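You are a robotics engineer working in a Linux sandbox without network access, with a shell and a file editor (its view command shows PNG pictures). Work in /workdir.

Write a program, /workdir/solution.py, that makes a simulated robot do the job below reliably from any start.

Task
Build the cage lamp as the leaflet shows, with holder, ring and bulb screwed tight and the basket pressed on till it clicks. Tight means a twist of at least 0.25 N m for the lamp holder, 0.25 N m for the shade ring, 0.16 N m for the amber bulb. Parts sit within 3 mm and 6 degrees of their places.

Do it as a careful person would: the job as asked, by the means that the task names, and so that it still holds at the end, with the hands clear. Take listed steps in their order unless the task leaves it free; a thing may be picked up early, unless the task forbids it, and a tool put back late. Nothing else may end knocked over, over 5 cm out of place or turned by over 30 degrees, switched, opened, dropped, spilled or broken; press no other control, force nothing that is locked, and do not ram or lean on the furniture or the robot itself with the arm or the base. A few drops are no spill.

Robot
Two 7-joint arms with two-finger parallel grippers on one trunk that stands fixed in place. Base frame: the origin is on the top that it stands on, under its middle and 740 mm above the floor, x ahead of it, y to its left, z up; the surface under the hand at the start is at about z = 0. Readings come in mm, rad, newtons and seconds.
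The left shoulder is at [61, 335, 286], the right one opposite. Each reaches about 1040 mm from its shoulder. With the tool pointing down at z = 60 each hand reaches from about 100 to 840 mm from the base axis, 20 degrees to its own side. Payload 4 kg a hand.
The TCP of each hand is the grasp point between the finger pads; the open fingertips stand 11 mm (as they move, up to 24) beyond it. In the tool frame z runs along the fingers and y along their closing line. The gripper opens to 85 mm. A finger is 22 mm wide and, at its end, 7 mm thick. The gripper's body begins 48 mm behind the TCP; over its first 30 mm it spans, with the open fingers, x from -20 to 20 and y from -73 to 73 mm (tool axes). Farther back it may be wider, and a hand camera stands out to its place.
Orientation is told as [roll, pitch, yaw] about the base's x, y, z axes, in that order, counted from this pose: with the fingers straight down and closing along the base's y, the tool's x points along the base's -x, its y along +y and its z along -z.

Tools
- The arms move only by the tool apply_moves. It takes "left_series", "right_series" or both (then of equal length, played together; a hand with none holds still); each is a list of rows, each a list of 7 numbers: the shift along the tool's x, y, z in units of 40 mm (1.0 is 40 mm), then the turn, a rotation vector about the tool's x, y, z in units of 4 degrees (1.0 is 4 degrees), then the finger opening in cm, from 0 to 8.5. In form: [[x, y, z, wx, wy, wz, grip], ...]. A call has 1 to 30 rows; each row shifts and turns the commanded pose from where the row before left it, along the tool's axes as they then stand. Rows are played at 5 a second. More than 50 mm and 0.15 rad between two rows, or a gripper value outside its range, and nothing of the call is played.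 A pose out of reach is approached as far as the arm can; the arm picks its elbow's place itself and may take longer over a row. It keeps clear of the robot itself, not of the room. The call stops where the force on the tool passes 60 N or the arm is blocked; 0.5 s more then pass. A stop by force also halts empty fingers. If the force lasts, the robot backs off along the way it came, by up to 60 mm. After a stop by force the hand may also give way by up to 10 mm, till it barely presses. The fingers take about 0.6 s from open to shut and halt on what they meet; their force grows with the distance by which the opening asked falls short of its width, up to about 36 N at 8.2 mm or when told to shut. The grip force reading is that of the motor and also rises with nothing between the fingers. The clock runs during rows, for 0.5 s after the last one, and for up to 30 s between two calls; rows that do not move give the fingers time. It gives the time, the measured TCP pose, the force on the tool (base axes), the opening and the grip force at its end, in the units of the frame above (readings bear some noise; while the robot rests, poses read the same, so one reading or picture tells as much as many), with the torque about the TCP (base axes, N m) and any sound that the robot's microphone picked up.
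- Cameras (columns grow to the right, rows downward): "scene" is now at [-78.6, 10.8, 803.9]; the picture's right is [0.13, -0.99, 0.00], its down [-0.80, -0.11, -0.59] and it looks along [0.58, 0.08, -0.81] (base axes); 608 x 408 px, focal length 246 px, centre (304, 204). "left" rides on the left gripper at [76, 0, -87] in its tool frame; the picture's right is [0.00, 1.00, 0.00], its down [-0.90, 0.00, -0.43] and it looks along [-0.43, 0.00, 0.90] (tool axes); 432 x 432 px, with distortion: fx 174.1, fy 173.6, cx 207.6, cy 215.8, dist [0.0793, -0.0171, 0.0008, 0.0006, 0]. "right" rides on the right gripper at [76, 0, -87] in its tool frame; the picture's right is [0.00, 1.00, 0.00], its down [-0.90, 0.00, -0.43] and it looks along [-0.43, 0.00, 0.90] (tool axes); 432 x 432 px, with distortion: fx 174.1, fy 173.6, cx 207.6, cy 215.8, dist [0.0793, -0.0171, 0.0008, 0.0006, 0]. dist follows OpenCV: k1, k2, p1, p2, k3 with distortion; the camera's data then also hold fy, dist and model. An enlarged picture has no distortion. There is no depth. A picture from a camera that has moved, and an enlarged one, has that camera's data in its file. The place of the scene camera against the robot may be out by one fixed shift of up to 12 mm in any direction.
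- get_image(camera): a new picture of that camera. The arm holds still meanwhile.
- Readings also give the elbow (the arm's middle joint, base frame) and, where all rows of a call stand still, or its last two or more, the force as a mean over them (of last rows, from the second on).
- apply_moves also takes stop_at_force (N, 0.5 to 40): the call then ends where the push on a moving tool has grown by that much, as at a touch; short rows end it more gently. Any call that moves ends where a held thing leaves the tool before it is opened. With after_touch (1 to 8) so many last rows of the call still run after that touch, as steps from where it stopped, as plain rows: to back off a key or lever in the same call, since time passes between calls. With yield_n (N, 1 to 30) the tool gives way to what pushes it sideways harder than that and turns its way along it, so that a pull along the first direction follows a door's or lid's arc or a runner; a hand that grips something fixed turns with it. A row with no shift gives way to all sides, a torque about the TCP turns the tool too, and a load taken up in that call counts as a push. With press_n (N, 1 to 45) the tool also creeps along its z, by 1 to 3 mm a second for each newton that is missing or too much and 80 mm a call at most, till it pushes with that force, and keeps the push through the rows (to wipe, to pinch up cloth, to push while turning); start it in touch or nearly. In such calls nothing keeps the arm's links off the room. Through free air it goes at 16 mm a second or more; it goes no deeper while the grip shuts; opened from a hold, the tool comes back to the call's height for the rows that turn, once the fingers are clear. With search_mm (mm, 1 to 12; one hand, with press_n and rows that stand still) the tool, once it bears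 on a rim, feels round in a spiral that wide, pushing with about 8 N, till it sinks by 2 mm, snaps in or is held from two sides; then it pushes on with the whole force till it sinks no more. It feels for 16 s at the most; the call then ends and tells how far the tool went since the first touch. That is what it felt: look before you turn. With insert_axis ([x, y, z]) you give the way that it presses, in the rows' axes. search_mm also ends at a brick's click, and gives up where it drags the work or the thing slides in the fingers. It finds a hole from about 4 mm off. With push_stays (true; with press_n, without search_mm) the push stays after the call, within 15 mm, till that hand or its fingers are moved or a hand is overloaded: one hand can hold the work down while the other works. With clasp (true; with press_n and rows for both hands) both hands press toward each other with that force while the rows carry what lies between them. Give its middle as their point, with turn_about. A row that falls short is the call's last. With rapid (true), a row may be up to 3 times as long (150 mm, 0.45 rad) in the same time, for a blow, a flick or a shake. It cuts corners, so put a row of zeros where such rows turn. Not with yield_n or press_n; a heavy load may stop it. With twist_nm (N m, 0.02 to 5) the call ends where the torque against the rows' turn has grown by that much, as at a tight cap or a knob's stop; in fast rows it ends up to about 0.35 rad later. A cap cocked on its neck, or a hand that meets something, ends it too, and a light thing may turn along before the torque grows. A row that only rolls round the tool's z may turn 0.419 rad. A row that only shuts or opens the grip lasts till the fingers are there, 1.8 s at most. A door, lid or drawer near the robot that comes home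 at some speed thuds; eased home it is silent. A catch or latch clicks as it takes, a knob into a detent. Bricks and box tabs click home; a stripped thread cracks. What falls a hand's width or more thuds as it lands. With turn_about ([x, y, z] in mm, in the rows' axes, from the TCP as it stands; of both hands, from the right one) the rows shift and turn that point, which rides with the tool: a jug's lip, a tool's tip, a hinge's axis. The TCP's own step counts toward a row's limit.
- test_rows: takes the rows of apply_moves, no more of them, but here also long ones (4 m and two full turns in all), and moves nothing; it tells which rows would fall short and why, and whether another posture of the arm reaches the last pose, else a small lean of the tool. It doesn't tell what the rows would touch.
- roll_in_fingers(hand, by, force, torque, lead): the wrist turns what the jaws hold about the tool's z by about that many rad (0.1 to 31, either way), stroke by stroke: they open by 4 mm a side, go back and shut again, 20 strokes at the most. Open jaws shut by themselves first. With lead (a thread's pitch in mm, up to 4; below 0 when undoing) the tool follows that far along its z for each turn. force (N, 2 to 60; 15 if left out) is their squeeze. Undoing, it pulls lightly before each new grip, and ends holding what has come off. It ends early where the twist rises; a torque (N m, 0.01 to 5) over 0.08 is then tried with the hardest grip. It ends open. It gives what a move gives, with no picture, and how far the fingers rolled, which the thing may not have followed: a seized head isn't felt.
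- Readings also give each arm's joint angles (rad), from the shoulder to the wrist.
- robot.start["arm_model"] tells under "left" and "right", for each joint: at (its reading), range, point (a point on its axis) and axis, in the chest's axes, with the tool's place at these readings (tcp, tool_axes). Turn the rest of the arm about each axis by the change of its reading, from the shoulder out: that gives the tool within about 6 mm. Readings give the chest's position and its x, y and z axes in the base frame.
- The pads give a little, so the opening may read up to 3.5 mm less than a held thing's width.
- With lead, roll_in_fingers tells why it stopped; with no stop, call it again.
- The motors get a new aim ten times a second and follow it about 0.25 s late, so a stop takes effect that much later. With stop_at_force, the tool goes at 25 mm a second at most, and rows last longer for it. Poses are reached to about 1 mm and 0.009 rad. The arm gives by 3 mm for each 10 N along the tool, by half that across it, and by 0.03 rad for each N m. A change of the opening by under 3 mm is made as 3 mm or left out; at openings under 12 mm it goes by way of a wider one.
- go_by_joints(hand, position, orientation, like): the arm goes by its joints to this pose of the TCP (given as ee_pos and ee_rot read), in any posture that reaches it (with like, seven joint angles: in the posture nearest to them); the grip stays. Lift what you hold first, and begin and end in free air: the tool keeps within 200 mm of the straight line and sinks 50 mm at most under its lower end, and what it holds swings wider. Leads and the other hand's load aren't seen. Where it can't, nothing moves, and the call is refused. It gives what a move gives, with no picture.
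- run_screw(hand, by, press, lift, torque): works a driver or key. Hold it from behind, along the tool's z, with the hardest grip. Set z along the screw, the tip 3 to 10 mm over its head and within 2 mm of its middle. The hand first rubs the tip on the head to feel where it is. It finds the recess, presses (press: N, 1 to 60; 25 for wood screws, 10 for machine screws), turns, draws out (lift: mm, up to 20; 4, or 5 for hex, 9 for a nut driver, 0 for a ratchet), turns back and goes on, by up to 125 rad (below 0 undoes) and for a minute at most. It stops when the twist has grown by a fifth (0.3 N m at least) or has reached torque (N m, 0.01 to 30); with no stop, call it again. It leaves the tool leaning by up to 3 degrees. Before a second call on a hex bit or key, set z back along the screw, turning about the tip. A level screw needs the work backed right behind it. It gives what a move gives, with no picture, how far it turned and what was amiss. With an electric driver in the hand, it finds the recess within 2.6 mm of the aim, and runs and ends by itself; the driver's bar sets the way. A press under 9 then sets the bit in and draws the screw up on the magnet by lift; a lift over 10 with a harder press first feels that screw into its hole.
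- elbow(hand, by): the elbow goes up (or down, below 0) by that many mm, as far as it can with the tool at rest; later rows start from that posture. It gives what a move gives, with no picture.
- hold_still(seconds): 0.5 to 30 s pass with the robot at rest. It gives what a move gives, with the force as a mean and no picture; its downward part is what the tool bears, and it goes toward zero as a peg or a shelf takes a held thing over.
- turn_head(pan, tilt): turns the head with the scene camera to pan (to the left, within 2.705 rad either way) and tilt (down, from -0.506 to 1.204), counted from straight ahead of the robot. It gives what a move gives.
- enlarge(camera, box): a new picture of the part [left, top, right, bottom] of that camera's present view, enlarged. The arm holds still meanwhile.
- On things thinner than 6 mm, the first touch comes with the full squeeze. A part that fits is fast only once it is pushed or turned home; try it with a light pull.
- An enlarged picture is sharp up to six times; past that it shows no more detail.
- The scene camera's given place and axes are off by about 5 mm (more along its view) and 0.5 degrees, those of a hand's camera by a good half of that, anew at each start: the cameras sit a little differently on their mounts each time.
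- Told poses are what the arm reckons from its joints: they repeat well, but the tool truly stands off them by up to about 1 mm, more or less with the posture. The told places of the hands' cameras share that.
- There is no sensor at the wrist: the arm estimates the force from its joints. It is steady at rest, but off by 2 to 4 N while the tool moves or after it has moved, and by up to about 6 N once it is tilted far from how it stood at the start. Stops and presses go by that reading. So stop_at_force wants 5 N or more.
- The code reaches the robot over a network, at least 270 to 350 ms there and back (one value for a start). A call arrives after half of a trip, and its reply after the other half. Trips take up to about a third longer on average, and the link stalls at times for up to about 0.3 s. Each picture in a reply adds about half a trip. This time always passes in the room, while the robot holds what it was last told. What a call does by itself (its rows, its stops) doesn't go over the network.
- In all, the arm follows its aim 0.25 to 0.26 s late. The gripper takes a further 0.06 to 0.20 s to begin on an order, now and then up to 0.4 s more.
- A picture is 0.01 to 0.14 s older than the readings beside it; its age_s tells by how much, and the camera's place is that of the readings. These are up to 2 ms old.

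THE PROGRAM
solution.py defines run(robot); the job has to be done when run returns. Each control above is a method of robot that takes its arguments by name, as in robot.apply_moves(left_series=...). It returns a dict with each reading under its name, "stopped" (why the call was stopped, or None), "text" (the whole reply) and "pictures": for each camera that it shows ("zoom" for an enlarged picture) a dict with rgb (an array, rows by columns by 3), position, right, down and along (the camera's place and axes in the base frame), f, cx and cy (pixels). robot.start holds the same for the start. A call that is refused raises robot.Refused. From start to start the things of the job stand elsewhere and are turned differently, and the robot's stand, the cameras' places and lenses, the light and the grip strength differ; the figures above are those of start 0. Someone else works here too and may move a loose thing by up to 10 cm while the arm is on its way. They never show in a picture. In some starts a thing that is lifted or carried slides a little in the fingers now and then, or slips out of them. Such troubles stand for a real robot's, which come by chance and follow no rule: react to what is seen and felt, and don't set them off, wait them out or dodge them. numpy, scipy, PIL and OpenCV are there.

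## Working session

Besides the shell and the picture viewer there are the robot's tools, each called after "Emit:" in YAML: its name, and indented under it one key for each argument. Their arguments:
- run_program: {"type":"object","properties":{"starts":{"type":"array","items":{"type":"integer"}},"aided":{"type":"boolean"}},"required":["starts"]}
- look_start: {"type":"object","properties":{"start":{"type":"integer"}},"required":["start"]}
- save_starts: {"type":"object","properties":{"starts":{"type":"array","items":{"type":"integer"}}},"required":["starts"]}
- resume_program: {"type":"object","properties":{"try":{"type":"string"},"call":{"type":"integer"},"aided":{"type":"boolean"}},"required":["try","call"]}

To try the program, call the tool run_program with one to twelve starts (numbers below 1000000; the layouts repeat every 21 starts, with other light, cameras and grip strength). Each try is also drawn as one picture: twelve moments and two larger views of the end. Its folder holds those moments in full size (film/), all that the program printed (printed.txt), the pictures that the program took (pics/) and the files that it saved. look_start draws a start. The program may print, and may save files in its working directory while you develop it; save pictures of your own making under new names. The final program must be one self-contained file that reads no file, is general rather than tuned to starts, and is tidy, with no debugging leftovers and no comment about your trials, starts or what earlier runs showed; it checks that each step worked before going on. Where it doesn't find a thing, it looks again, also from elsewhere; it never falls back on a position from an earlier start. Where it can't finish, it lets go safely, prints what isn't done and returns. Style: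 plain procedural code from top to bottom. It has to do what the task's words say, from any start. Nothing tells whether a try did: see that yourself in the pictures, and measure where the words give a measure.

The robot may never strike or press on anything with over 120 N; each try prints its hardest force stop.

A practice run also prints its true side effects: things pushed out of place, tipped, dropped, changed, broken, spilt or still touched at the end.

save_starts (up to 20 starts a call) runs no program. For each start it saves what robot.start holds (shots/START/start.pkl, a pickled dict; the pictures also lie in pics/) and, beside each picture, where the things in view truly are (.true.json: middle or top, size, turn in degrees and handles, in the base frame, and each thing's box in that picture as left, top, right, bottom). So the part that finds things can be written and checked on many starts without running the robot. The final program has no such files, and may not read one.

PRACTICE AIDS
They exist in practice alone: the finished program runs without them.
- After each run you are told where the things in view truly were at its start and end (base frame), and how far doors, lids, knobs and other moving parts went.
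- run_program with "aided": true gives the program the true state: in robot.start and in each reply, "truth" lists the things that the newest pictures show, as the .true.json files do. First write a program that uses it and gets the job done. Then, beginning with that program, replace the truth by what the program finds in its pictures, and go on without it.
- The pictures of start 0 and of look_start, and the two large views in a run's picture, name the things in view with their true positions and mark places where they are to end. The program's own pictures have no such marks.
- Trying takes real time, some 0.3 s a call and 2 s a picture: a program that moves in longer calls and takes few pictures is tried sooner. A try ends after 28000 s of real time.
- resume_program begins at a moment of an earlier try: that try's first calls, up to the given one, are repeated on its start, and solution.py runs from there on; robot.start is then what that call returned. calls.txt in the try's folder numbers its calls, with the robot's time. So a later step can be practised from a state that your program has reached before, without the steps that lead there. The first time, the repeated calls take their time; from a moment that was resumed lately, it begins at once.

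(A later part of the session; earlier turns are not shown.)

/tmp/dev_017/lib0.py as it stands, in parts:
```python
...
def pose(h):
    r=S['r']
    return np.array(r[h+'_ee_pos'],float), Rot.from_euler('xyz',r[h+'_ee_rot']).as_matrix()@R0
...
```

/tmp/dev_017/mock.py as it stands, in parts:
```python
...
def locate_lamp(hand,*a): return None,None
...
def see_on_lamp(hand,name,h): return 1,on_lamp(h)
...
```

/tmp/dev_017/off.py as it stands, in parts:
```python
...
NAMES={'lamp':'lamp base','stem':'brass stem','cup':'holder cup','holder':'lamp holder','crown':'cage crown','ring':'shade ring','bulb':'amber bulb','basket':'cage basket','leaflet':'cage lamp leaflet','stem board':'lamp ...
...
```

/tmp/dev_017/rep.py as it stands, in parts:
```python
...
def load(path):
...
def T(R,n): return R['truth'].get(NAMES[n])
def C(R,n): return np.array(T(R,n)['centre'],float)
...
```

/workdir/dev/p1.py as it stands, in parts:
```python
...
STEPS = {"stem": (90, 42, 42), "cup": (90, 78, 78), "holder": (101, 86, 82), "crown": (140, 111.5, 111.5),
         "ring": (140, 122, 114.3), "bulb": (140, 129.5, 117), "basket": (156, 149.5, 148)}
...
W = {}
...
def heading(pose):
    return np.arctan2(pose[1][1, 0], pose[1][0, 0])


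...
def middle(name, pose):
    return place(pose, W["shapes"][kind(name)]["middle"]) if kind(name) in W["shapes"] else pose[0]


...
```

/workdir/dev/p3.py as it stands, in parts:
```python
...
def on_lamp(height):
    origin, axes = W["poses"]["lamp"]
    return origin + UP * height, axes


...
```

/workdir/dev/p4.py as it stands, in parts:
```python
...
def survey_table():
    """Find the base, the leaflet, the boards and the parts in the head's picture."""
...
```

```bash
cd /workdir && cat dev/mock.py; cat dev/tail.py; cat dev/rep.py; cat dev/x1.py; cat mk.sh
```

```text
# kinematic dry run of the planner on the 21 layouts
exec(open('/workdir/dev/off.py').read()); exec(open('/workdir/dev/p3.py').read()); exec(open('/workdir/dev/p4.py').read())
def truth(s):
    d={}
    for c in ['scene','left','right']:
        for t in json.load(open(f'/workdir/shots/{s}/pics/000_{c}.true.json'))['things']: d[t['name']]=t
    return d
class Rb:
    class Refused(Exception): pass
    def __init__(self,s):
        self.start=pickle.load(open(f'/workdir/shots/{s}/start.pkl','rb')); self.now={k:v for k,v in self.start.items() if k not in('pictures',)}; self.now['stopped']=None; self.t=0; self.cmd={}
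    def setq(self,h,q):
        _,_,p,R=chain(h,q); self.now=dict(self.now); n=self.now; n[h+'_joint angles']=q; n[h+'_ee_pos']=p[0]; n[h+'_ee_rot']=Rot.from_matrix(R[0]@DOWN_TOOL).as_euler('xyz'); self.cmd[h]=(p[0],R[0])
    def ik(self,h,P,Rt,q):
        lo,hi=W['arm'][h]['range'].T
        for it in range(12):
            pts,axs,p,R=chain(h,q)
            e=np.r_[(P-p[0])/300,Rot.from_matrix(Rt@R[0].T).as_rotvec()]
            if np.linalg.norm(e)<1e-4: break
            J=np.c_[np.cross(axs[0],p[0]-pts[0])/300,axs[0]].T
            q=np.clip(q+J.T@np.linalg.solve(J@J.T+5e-4*np.eye(6),e),lo,hi)
        if np.linalg.norm(e)>0.01: print('   SHORT',h,np.round(e,3),q.round(2))
        return q
    def go_by_joints(self,hand,position,orientation,like):
        q=self.ik(hand,np.array(position),Rot.from_euler('xyz',orientation).as_matrix()@DOWN_TOOL,np.array(like))
        self.t+=np.abs(q-self.now[hand+'_joint angles']).max()/0.33+1; self.setq(hand,q); return self.now
    def turn_head(self,**k): return self.now
    def apply_moves(self,**k):
        h='left' if 'left_series' in k else 'right'; rows=np.array(k[h+'_series']); assert 1<=len(rows)<=30
        p,R=self.cmd.get(h) or tool(h); q=np.array(self.now[h+'_joint angles'])
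        for r in rows:
            assert np.linalg.norm(r[:3])*40<=50 and (np.linalg.norm(r[3:6])*4<=8.59 or (np.abs(r[3:5]).max()<1e-6 and abs(r[5])*4<24)),r
            assert 0<=r[6]<=8.5
            p=p+R@r[:3]*40; R=R@turn(np.radians(r[3:6]*4)); q=self.ik(h,p,R,q)
        self.setq(h,q); self.t+=len(rows)*.2+.9
        self.now[h+'_gripper_width']=max(rows[-1,6]*10,GRIPS[W['cur']][0]-.5 if 'cur' in W else 0)
        self.now[h+'_moment']=[0,0,.5]; self.now['heard']='snap'; self.now['stopped']='x' if 'twist_nm' in k else None
        return self.now
def true_pose(name,t,sign=1):
    c=np.array(t['centre'],float); y=np.radians(t['yaw'] or 0)
    if name=='lamp': return c*[1,1,0],about_z(y)
    if name=='leaflet' or 'board' in name: return None
    if t['tilt']<3: ax=about_z(y)
    else: ax=about_z(y+sign*np.pi/2)@turn([0,np.radians(t['tilt']),0])
    o=c-ax@SH[name]['middle']
    lo=lowest(name,(o,ax)); 
    if t['tilt']<3 or lo<0: o[2]+=(9 if lo>5 else 0)-lo
    return o,ax
def survey_table():
    T=W['T']
    note('lamp',true_pose('lamp',T[NAMES['lamp']]))
    for n in ('leaflet','stem board','bulb board'):
        t=T[NAMES[n]]; note(n,(np.array(t['centre'])*[1,1,0.],about_z(np.radians(t['yaw']%180))))
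    for n in STEPS:
        if NAMES[n] in T: note(n,true_pose(n,T[NAMES[n]],W['sign']))
        else: print('not in truth',n)
def locate(hand,name): return True
def locate_lamp(hand,*a): return None,None
def with_spokes(v,n,p): return p
def see_in_hand(hand,name,held): return held
def see_on_lamp(hand,name,h): return 1,on_lamp(h)
def hand_view(*a): return None
def calibrate(h): pass
def seek(n): raise SystemExit('seek '+n)
def feel(hand,position,force=7):
    if W['held']:
        name,held=W['held']; pose=compose((position,W['aim'][hand][1]),held)
        if np.linalg.norm(pose[0][:2]-W['poses']['lamp'][0][:2])<10: position=position+UP*max(0,STEPS[name][0]-pose[0][2])
        else: position=position+UP*12
    line(hand,position,speed=25,stop_at_force=7); return True
_take=take
def take(name):
    W['cur']=name; t0=time.process_time(); h=_take(name); n,held=W['held']
    out.append('%s:%s%d(w%d,%.0fs)'%(name,h[0],round(np.degrees(np.arccos(np.clip(-held[1][2,2],-1,1)))),W['taken from'][1]-GRIPS[name][0],time.process_time()-t0)); return h
_sd=set_down
def set_down(h):
    n=W['held'][0]; _sd(h); p=W['poses'][n]; out.append('-> %s t%d'%(p[0].round().astype(int).tolist(),np.degrees(tilt(p))))
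_begin=begin
def dry(s,sign=1):
    global out,begin
    out=[]; W.clear(); r=Rb(s)
    def begin(robot): _begin(robot); W['T']=truth(s); W['sign']=sign
    t0=time.time(); run(r); print(s,sign,'sim %d cpu %d'%(r.t,time.time()-t0),' '.join(out),flush=True)
if __name__=='__main__':
    for a in sys.argv[1:]: dry(abs(int(a)),-1 if a[0]=='-' else 1)


# ================================================================ development only
import pickle, copy, time, os, traceback
LOG = open('log.txt', 'w', buffering=1)
DEV = dict(n=0, truth={}, rec=None, k=0, depth=0)
TN = {'lamp': 'lamp base', 'stem': 'brass stem', 'cup': 'holder cup', 'holder': 'lamp holder', 'crown': 'cage crown', 'ring': 'shade ring', 'bulb': 'amber bulb', 'basket': 'cage basket', 'leaflet': 'cage lamp leaflet', 'stem board': 'lamp stem board', 'bulb board': 'lamp bulb board'}
def log(*a): print(*a, file=LOG)
def fm(v, d=1): return np.round(np.asarray(v, float), d).tolist()
def ps(name, pose):
    if pose is None: return 'None'
    return 'o%s m%s t%.1f h%.0f' % (fm(pose[0]), fm(middle(name, pose)), np.degrees(tilt(pose)), np.degrees(heading(pose)))
def ts(*names):
    return ' '.join('TRUE %s %s y%s t%s' % (n, fm(t['centre'], 0), t['yaw'], t['tilt']) for n in names for t in [DEV['truth'].get(TN.get(n))] if t)
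_call = call
def call(control, **args):
    DEV['n'] += 1
    try: r = _call(control, **args)
    except Trouble as e:
        log('!!', DEV['n'], control, 'REFUSED', str(e)[:250]); DEV['n'] -= 1; raise
    for t in r.get('truth', ()):
        DEV['truth'][t['name']] = t
        o = DEV.setdefault('last', {}).setdefault(t['name'], t)
        if np.abs(np.subtract(o['centre'], t['centre'])).max() > 3 or abs((o['yaw'] - t['yaw'] + 180) % 360 - 180) > 2.5:
            DEV['last'][t['name']] = t
            if t['name'] != TN.get(DEV.get('part')): log('~ moved', t['name'], o['centre'], o['yaw'], '->', t['centre'], t['yaw'], 't', t['tilt'])
    if r.get('heard'): log('~ heard', r['heard'])
    h = args.get('hand') or ('left' if 'left_series' in args else 'right' if 'right_series' in args else None)
    if h:
        ex = {k: str(v)[:120] for k, v in r.items() if k not in ('stopped', 'text', 't', 'pictures', 'truth', 'chest position', 'chest axes', 'head pan, tilt') and not k.startswith(('left_', 'right_')) and 'joints allow' not in k}
        log(' ', DEV['n'], 't%.0f' % r['t'], control[:5], h[0], len(args.get(h + '_series', ())) or '', r[h + '_ee_pos'], fm(np.degrees(r[h + '_ee_rot'])), 'F', r[h + '_wrist_force'], 'Mz', r[h + '_moment'][2], 'w', r[h + '_gripper_width'], r[h + '_gripper_force'], fm(r[h + '_joint angles'], 2) if control[:2] == 'go' else '', (r['stopped'] or '')[:200 if 'search_mm' in args else 70], ex or '')
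    if DEV['rec'] is not None:
        q = {k: v for k, v in r.items() if k not in ('text', 'pictures')}
        if control in ('enlarge', 'get_image'): q['pictures'] = {c: dict(p, rgb=cv2.imencode('.png', p['rgb'])[1]) for c, p in r['pictures'].items()}
        DEV['rec'].append((control, args, q))
    return r
def snapshot():
    d = copy.deepcopy({k: v for k, v in W.items() if k not in ('robot', 'shapes', 'now')})
    d['now'] = {k: v for k, v in W['now'].items() if k not in ('pictures', 'text')}
    d['lamp shape'] = (W['shapes']['lamp']['outlines'], W['shapes']['lamp']['wires'])
    return d
def watch(fname, after=None, record=False, checkpoint=False):
    f = globals()[fname]
    def g(*a, **k):
        mine = record and DEV['rec'] is None
        if mine: DEV['rec'] = []; snap = snapshot()
        short = [x for x in a if isinstance(x, (str, int, float))]
        if checkpoint: pickle.dump(snapshot(), open('W%04d.pkl' % DEV['n'], 'wb'))
        if not record or checkpoint: log('>', fname, *short, 'call', DEV['n'])
        out = None
        try:
            out = f(*a, **k)
            return out
        except Trouble as e:
            log('!!', fname, e); raise
        finally:
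            tag = ''
            if mine:
                DEV['k'] += 1; tag = 'R%03d_%s' % (DEV['k'], fname)
                pickle.dump(dict(fn=fname, args=a, kw=k, W=snap, calls=DEV['rec'], truth=dict(DEV['truth'])), open(tag + '.pkl', 'wb')); DEV['rec'] = None
            if after:
                try: log('=', fname, *short, tag, after(out, *a))
                except Exception as e: log('=', fname, *short, tag, repr(e))
    globals()[fname] = g
watch('survey_table', lambda o: '\n' + '\n'.join('    %s %s %s' % (n, ps(n, p), ts(n)) for n, p in W['poses'].items() if n in TN), True)
watch('locate', lambda o, h, n: '%s %s %s' % (o, ps(n, W['poses'][n]), ts(n)), True)
watch('locate_lamp', lambda o, h, *a: '%s %s' % (o and ps('lamp', o[1]), ts('lamp')), True)
watch('see_in_hand', lambda o, h, n, held: 'was %s now %s d%.1f world %s %s' % (fm(held[0]), o and fm(o[0]), o and np.degrees(angle_between(o[1], held[1])) or 0, o and ps(n, compose(tool(h), o)), ts(n)), True)
watch('see_on_lamp', lambda o, h, n, z: '%s %.2f %s %s' % (o, DEV['fit'][0], ps(n, DEV['fit'][1]), ts(n, 'lamp')), True)
watch('measure', lambda o, *a: '%.2f %s' % (o[0], ps(a[1], o[1])))
watch('calibrate', lambda o, h: '%s %s' % (fm(W['mount'][h][0]), fm(Rot.from_matrix(W['mount'][h][1]).as_rotvec(degrees=True), 2)))
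watch('plan_take', lambda o, n, s: o and '%s %s z%s w%d lean%d' % (o[0], fm(o[1][0]), fm(o[1][1][:, 2], 2), o[2], round(np.degrees(np.arccos(np.clip(-o[3][1][2, 2], -1, 1))))))
for _n in ('mount', 'screw', 'put_on', 'take', 'set_down'): watch(_n, checkpoint=True)
for _n in ('seek', 'press_home', 'get_clear'): watch(_n)
_fit, _mount, _tighten, _put_on, _play = fit, mount, tighten, put_on, play
def fit(*a, **k):
    DEV['fit'] = _fit(*a, **k); return DEV['fit']
def mount(name):
    DEV['part'] = name; return _mount(name)
def put_on(hand):
    o = _put_on(hand); log('= put_on', o, 'underside %.1f' % underside(hand)); return o
def play(hand, poses, *a, **k):
    r = _play(hand, poses, *a, **k); DEV.setdefault('mz', []).append(r[hand + '_moment'][2]); return r
def tighten(hand, name):
    DEV['mz'] = []; log('> tighten', name, 'turned %.0f' % np.degrees(W['turned']), 'call', DEV['n']); o = _tighten(hand, name)
    log('= tighten', o, 'call', DEV['n'], 'Fz', W['now'][hand + '_wrist_force'][2], ' '.join('%d' % round(m * 100) for m in DEV['mz'][1:])); return o
def restore(robot, path):
    d = pickle.load(open(path, 'rb')); W.update(d); W.update(robot=robot, now=robot.start)
    W['shapes'] = {n: make_shape(o, [SPOKES[n]] if n in SPOKES else []) for n, o in PROFILES.items()}
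    W['shapes']['lamp'] = make_shape(*W.pop('lamp shape')); DEV['n'] = int(path[-8:-4])
_seek = seek
def seek(name):
    DEV['seeks'] = DEV.get('seeks', 0) + 1
    if DEV['seeks'] > 3: raise SystemExit('too many seeks')
    return _seek(name)
_run = run
def run(robot):
    try: _run(robot)
    except SystemExit as e: print(e)
    except Exception:
        log(traceback.format_exc()); raise
# offline replay of recorded perception calls
exec(open('/workdir/dev/off.py').read()); exec(open('/workdir/dev/p3.py').read()); exec(open('/workdir/dev/p4.py').read())
def fm(v, d=1): return np.round(np.asarray(v, float), d).tolist()
def ps(name, pose): return 'None' if pose is None else 'o%s m%s t%.1f h%.0f' % (fm(pose[0]), fm(middle(name, pose)), np.degrees(tilt(pose)), np.degrees(heading(pose)))
Q=[]; VIEWS=[]; _LS={}
def call(control,**a):
    c,args,r=Q.pop(0) if len(Q)>1 else Q[0]
    r=dict(r)
    if 'pictures' in r: r['pictures']={k:dict(p,rgb=cv2.imdecode(p['rgb'],1)) for k,p in r['pictures'].items()}
    if 'left_ee_pos' in r: W['now']=r
    return r
_prep=prepare
def prepare(v,*a):
    v=_prep(v,*a); VIEWS.append(v); return v
def load(path):
    R=pickle.load(open(path,'rb')); W.clear(); W.update(R['W']); W['shapes']=dict(SH); o,w=W.pop('lamp shape')
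    n0=len(PROFILES['lamp']); key=len(o)
    if key not in _LS:
        for n in STEPS:
            if len(W['shapes']['lamp']['outlines'])>=len(o): break
            keep=dict(W['poses']); add_to_lamp(n); W['poses']=keep
        _LS[key]=W['shapes']['lamp']
    W['shapes']['lamp']=_LS[key]
    Q[:]=R['calls']; VIEWS.clear(); return R
def T(R,n): return R['truth'].get(NAMES[n])
def C(R,n): return np.array(T(R,n)['centre'],float)
def recs(run,pat='*'): return sorted(glob.glob(f'/workdir/runs/{run}/R[0-9]*_{pat}.pkl'))


def peek(h, *names):
    call('get_image', camera=h)
    print('     ', ts(*names))
def run(robot):
    restore(robot, '/workdir/runs/017_start0/W0113.pkl'); W['held'] = None; W['aim'] = {h: tool(h) for h in HANDS}
    h = 'right' if robot.start['right_gripper_force'] > 10 else 'left'
    W['busy'] = h; W['grip'][h] = 0
    for extra in (0, 7, 9):
        line(h, W['aim'][h][0] - extra * UP, speed=15)
        for k in range(8):
            p, R = W['aim'][h]
            r = play(h, [(p, R @ about_z(0.05))] * 3)
            print(extra, r[h + '_ee_pos'][2], fm(np.degrees(r[h + '_ee_rot'][2])), 'Fz', r[h + '_wrist_force'][2], 'Mz', r[h + '_moment'][2], 'w', r[h + '_gripper_width'], r.get('heard'), r['stopped'], list(r.get('pictures', ())), end='')
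            peek(h, 'lamp', 'holder', 'crown', 'ring')
#!/bin/bash
# mk.sh [extra dev files]
cd /workdir; (cat dev/p1.py; echo; echo; cat dev/p2.py; echo; echo; cat dev/p3.py; echo; echo; cat dev/p4.py; for f in "$@"; do cat dev/$f.py; done) > solution.py; python3 -m py_compile solution.py && wc -l solution.py
```

```bash
cd /workdir && export OMP_NUM_THREADS=1 OPENBLAS_NUM_THREADS=1 && python3 - <<'E'
s=open('dev/mock.py').read()
s=s.replace("self.now['stopped']='x' if 'twist_nm' in k else None","self.now['stopped']=None")
s=s.replace("def see_on_lamp(hand,name,h): return 1,on_lamp(h)","def see_on_lamp(hand,name,h): return True")
s=s.replace("STEPS[name][0]-pose[0][2]","STEPS[name][1]-pose[0][2]")
s=s.replace("def locate_lamp(hand,*a): return None,None","def locate_lamp(hand,*a,**k): return None,None")
s=s.replace("self.now[h+'_moment']=[0,0,.5]","self.now[h+'_moment']=[0,0,.6]")
open('dev/mock.py','w').write(s)
E
(timeout 500 python3 dev/mock.py 0 1 2 4 5 -7 12 > /tmp/m1.txt 2>&1 &) ; timeout 500 python3 dev/mock.py 16 17 19 20 9 10 > /tmp/m2.txt 2>&1; sleep 20; cat /tmp/m1.txt /tmp/m2.txt
```

```text
The lamp is built.
0 1 sim 500 cpu 21 stem:r0(w20,6s) cup:r0(w20,4s) holder:r0(w20,5s) crown:r0(w20,1s) ring:l0(w20,2s) bulb:l75(w20,2s) basket:l0(w20,0s)
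The lamp is built.
1 1 sim 507 cpu 24 stem:r0(w20,5s) cup:r0(w20,4s) holder:r0(w20,4s) crown:r0(w20,1s) ring:l0(w20,3s) bulb:l45(w20,6s) basket:l0(w20,1s)
The lamp is built.
2 1 sim 539 cpu 25 stem:r0(w20,6s) cup:r0(w20,4s) holder:r45(w20,1s) -> [490, -160, 9] t0 holder:r0(w20,5s) crown:r0(w20,1s) ring:l0(w20,2s) bulb:l45(w20,4s) basket:l0(w20,0s)
The lamp is built.
4 1 sim 538 cpu 26 stem:r45(w20,2s) -> [390, -80, 0] t0 stem:r0(w20,5s) cup:r0(w20,4s) holder:r0(w20,5s) crown:r0(w20,1s) ring:l0(w20,3s) bulb:l60(w20,4s) basket:l0(w20,1s)
The lamp is built.
5 1 sim 542 cpu 22 stem:r0(w20,6s) cup:r0(w20,4s) holder:r0(w20,4s) crown:r0(w20,0s) ring:r30(w20,1s) -> [390, -140, 9] t0 ring:r0(w20,2s) bulb:l90(w20,2s) basket:l0(w20,0s)
The lamp is built.
7 -1 sim 550 cpu 22 stem:r45(w20,2s) -> [530, -140, 0] t0 stem:r0(w20,5s) cup:r0(w20,3s) holder:r0(w20,5s) crown:r0(w20,1s) ring:r0(w20,2s) bulb:l90(w20,2s) basket:l0(w20,0s)
The lamp is built.
12 1 sim 578 cpu 23 stem:r0(w20,5s) cup:r0(w20,3s) holder:r0(w20,4s) crown:r0(w20,0s) ring:r15(w20,2s) -> [370, -120, 9] t0 ring:r0(w20,2s) bulb:l135(w20,1s) -> [321, -91, 32] t90 bulb:l75(w20,3s) basket:l0(w20,0s)
The lamp is built.
16 1 sim 528 cpu 20 stem:r0(w20,6s) cup:r0(w20,3s) holder:l0(w20,3s) crown:r0(w20,1s) ring:r0(w20,2s) bulb:l60(w20,4s) basket:r0(w20,0s)
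The lamp is built.
17 1 sim 577 cpu 29 stem:r45(w20,2s) -> [550, -360, 0] t0 stem:r0(w20,5s) cup:r0(w20,4s) holder:r30(w20,5s) -> [550, -340, 0] t0 holder:r0(w20,4s) crown:r0(w20,1s) ring:r0(w20,3s) bulb:r75(w20,3s) basket:r0(w20,1s)
The lamp is built.
19 1 sim 571 cpu 27 stem:r0(w20,5s) cup:r0(w20,4s) holder:r45(w20,1s) -> [510, -280, 9] t0 holder:r0(w20,5s) crown:r0(w20,1s) ring:l15(w20,2s) -> [610, 120, 9] t0 ring:l0(w20,3s) bulb:l90(w20,2s) basket:l0(w20,1s)
The lamp is built.
20 1 sim 574 cpu 28 stem:l15(w20,4s) -> [350, -140, 9] t0 stem:l0(w20,5s) cup:l0(w20,4s) holder:l60(w20,1s) -> [610, 120, 9] t0 holder:l0(w20,5s) crown:l0(w20,0s) ring:l0(w20,2s) bulb:l75(w20,2s) basket:l0(w20,0s)
The lamp is built.
9 1 sim 512 cpu 22 stem:r0(w20,5s) cup:r0(w20,3s) holder:r0(w20,5s) crown:r0(w20,0s) ring:l0(w20,3s) bulb:l75(w20,3s) basket:l0(w20,1s)
The lamp is built.
10 1 sim 506 cpu 19 stem:r0(w20,6s) cup:r0(w20,3s) holder:r0(w20,4s) crown:r0(w20,0s) ring:l0(w20,2s) bulb:l60(w20,2s) basket:l0(w20,0s)
```

```bash
cd /workdir && export OMP_NUM_THREADS=1 OPENBLAS_NUM_THREADS=1 && cat > /tmp/sv.py <<'E'
exec(open('/workdir/dev/rep.py').read())
for p in sorted(glob.glob('/workdir/runs/017_*/R001_survey_table.pkl')):
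    R=load(p); t0=time.time(); survey_table()
    out=[]
    for n,pose in W['poses'].items():
        if n in NAMES and NAMES[n] in R['truth']:
            t=T(R,n); d=np.linalg.norm((middle(n,pose)-C(R,n))[:2])
            out.append('%s:%.0f'%(n,d)+(' h%.0f/%s'%(np.degrees(heading(pose)),t['yaw']) if n=='lamp' else ''))
    print(p.split('/')[3],' '.join(out),[n for n in STEPS if n not in W['poses']],'%.0fs'%(time.time()-t0),flush=True)
E
timeout 500 python3 /tmp/sv.py; ls runs/012_start*/ | head -20; ./mk.sh tail
```

```text
017_start0 lamp:6 h-65/-64.0 leaflet:6 stem board:11 bulb board:9 crown:5 basket:11 holder:3 bulb:15 ring:8 cup:5 stem:4 [] 10s
017_start1 lamp:7 h-20/-20.0 leaflet:4 stem board:9 bulb board:6 crown:5 basket:8 holder:9 bulb:7 ring:8 cup:7 stem:5 [] 11s
017_start12 lamp:1 h44/43.0 leaflet:1 stem board:4 crown:3 basket:7 holder:6 bulb:3 ring:3 cup:6 stem:3 [] 10s
017_start4 lamp:4 h-50/-50.0 leaflet:7 stem board:6 bulb board:3 crown:11 basket:3 holder:18 bulb:3 ring:4 cup:3 stem:3 [] 9s
runs/012_start1/:
calls.txt
film
film.png
pics
printed.txt
solution.py
survey.pkl

runs/012_start12/:
calls.txt
film
film.png
pics
printed.txt
solution.py
survey.pkl

runs/012_start16/:
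calls.txt
1639 solution.py
```

Emit:
run_program:
  starts: [0,1,4,12]
  aided: true

```text
start 0: the program ran to its end; ended at 810 s after 454 calls; force stops 0; side effects: none; picture: runs/022_start0/film.png
truly, at the start (base frame, mm): lamp base middle [460.0, 22.0, 45.0], turned -64.0 degrees; brass stem middle [647.0, -128.0, 27.0], turned 69.0 degrees; holder cup middle [630.0, -211.0, 21.0], turned 99.0 degrees; cage crown middle [461.0, -259.0, 30.0], turned 84.0 degrees; lamp holder middle [644.0, -328.0, 38.0], turned 93.0 degrees; shade ring middle [635.0, 251.0, 16.0], turned 116.0 degrees; amber bulb middle [622.0, 317.0, 32.0], turned -95.0 degrees; cage basket middle [450.0, 303.0, 61.0], turned -32.0 degrees; cage lamp leaflet middle [188.0, 27.0, 133.0], turned 93.0 degrees; lamp stem board middle [498.0, -242.0, 11.0], turned 93.0 degrees; lamp bulb board middle [512.0, 330.0, 14.0], turned 89.0 degrees
truly, at the end (base frame, mm): lamp base middle [463.0, 26.0, 45.0], turned -174.0 degrees; brass stem middle [463.0, 25.0, 60.0], turned -1.0 degrees; holder cup middle [463.0, 26.0, 89.0], turned -1.0 degrees; cage crown middle [463.0, 25.0, 133.0], turned 2.0 degrees; lamp holder middle [463.0, 26.0, 111.0], turned -26.0 degrees; shade ring middle [463.0, 26.0, 121.0], turned -64.0 degrees; amber bulb middle [463.0, 26.0, 168.0], turned -38.0 degrees; cage basket middle [463.0, 25.0, 200.0], turned -58.0 degrees
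The lamp is built.

start 1: the program ran to its end; ended at 596 s after 315 calls; force stops 0; side effects: none; picture: runs/022_start1/film.png
truly, at the start (base frame, mm): lamp base middle [538.0, 14.0, 45.0], turned -20.0 degrees; brass stem middle [515.0, -123.0, 27.0], turned -49.0 degrees; holder cup middle [601.0, -215.0, 21.0], turned 105.0 degrees; cage crown middle [440.0, -265.0, 30.0], turned -163.0 degrees; lamp holder middle [575.0, -391.0, 27.0], turned 159.0 degrees; shade ring middle [569.0, 209.0, 16.0], turned -103.0 degrees; amber bulb middle [596.0, 344.0, 29.0], turned -165.0 degrees; cage basket middle [431.0, 319.0, 61.0], turned 89.0 degrees; lamp stem board middle [510.0, -230.0, 11.0], turned 90.0 degrees; cage lamp leaflet middle [190.0, 3.0, 133.0], turned 91.0 degrees; lamp bulb board middle [486.0, 318.0, 14.0], turned 89.0 degrees
truly, at the end (base frame, mm): lamp base middle [537.0, 16.0, 45.0], turned -17.0 degrees; brass stem middle [538.0, 16.0, 60.0], turned -56.0 degrees; holder cup middle [538.0, 16.0, 89.0], turned 147.0 degrees; cage crown middle [539.0, 16.0, 133.0], turned -139.0 degrees; lamp holder middle [537.0, 16.0, 111.0], turned 134.0 degrees; shade ring middle [543.0, 27.0, 137.0], turned -128.0 degrees; amber bulb middle [596.0, 344.0, 29.0], turned -165.0 degrees; cage basket middle [431.0, 319.0, 61.0], turned 89.0 degrees; lamp bulb board middle [486.0, 318.0, 14.0], turned 89.0 degrees
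Trying again, as the ring slipped out of the fingers.
Trying again, as the ring is nowhere to be seen.
Trying again, as the ring is nowhere to be seen.
Trying again, as the ring is nowhere to be seen.
too many seeks

start 4: the program ran to its end; ended at 806 s after 414 calls; force stops 0; side effects: none; picture: runs/022_start4/film.png
truly, at the start (base frame, mm): lamp base middle [512.0, 31.0, 45.0], turned -50.0 degrees; brass stem middle [557.0, -93.0, 10.0], turned -2.0 degrees; holder cup middle [627.0, -216.0, 21.0], turned 166.0 degrees; cage crown middle [462.0, -274.0, 30.0], turned 71.0 degrees; lamp holder middle [652.0, -342.0, 38.0], turned 127.0 degrees; shade ring middle [638.0, 242.0, 16.0], turned -82.0 degrees; amber bulb middle [644.0, 397.0, 32.0], turned 32.0 degrees; cage basket middle [437.0, 370.0, 61.0], turned -20.0 degrees; lamp stem board middle [505.0, -241.0, 11.0], turned 87.0 degrees; cage lamp leaflet middle [194.0, 36.0, 133.0], turned 90.0 degrees; lamp bulb board middle [492.0, 304.0, 14.0], turned 87.0 degrees
truly, at the end (base frame, mm): lamp base middle [514.0, 33.0, 45.0], turned -66.0 degrees; brass stem middle [515.0, 33.0, 60.0], turned -65.0 degrees; holder cup middle [514.0, 33.0, 89.0], turned 159.0 degrees; cage crown middle [515.0, 34.0, 133.0], turned 48.0 degrees; lamp holder middle [514.0, 33.0, 111.0], turned 101.0 degrees; shade ring middle [514.0, 33.0, 121.0], turned -156.0 degrees; amber bulb middle [514.0, 33.0, 168.0], turned -170.0 degrees; cage basket middle [515.0, 34.0, 200.0], turned -72.0 degrees
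The lamp is built.

start 12: the program ran to its end; ended at 957 s after 486 calls; force stops 0; side effects: none; picture: runs/022_start12/film.png
truly, at the start (base frame, mm): lamp base middle [538.0, 1.0, 45.0], turned 43.0 degrees; brass stem middle [489.0, -152.0, 27.0], turned -85.0 degrees; holder cup middle [428.0, -244.0, 21.0], turned 45.0 degrees; cage crown middle [301.0, -131.0, 30.0], turned 45.0 degrees; lamp holder middle [352.0, -281.0, 38.0], turned -59.0 degrees; shade ring middle [730.0, 34.0, 16.0], turned 35.0 degrees; amber bulb middle [918.0, 147.0, 22.0], turned -144.0 degrees; cage basket middle [734.0, 312.0, 61.0], turned 171.0 degrees; cage lamp leaflet middle [259.0, 204.0, 133.0], turned 52.0 degrees; lamp stem board middle [339.0, -170.0, 11.0], turned 45.0 degrees; lamp bulb board middle [715.0, 211.0, 14.0], turned 40.0 degrees
truly, at the end (base frame, mm): lamp base middle [539.0, 4.0, 45.0], turned 31.0 degrees; brass stem middle [539.0, 4.0, 60.0], turned -115.0 degrees; holder cup middle [538.0, 4.0, 89.0], turned -1.0 degrees; cage crown middle [538.0, 4.0, 133.0], turned 28.0 degrees; lamp holder middle [539.0, 4.0, 111.0], turned -122.0 degrees; shade ring middle [539.0, 4.0, 121.0], turned 99.0 degrees; amber bulb middle [539.0, 4.0, 168.0], turned 58.0 degrees; cage basket middle [538.0, 4.0, 200.0], turned 148.0 degrees; cage lamp leaflet middle [259.0, 204.0, 133.0], turned 52.0 degrees
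Trying again, as the fingers did not get around the cup.
The lamp is built.
```

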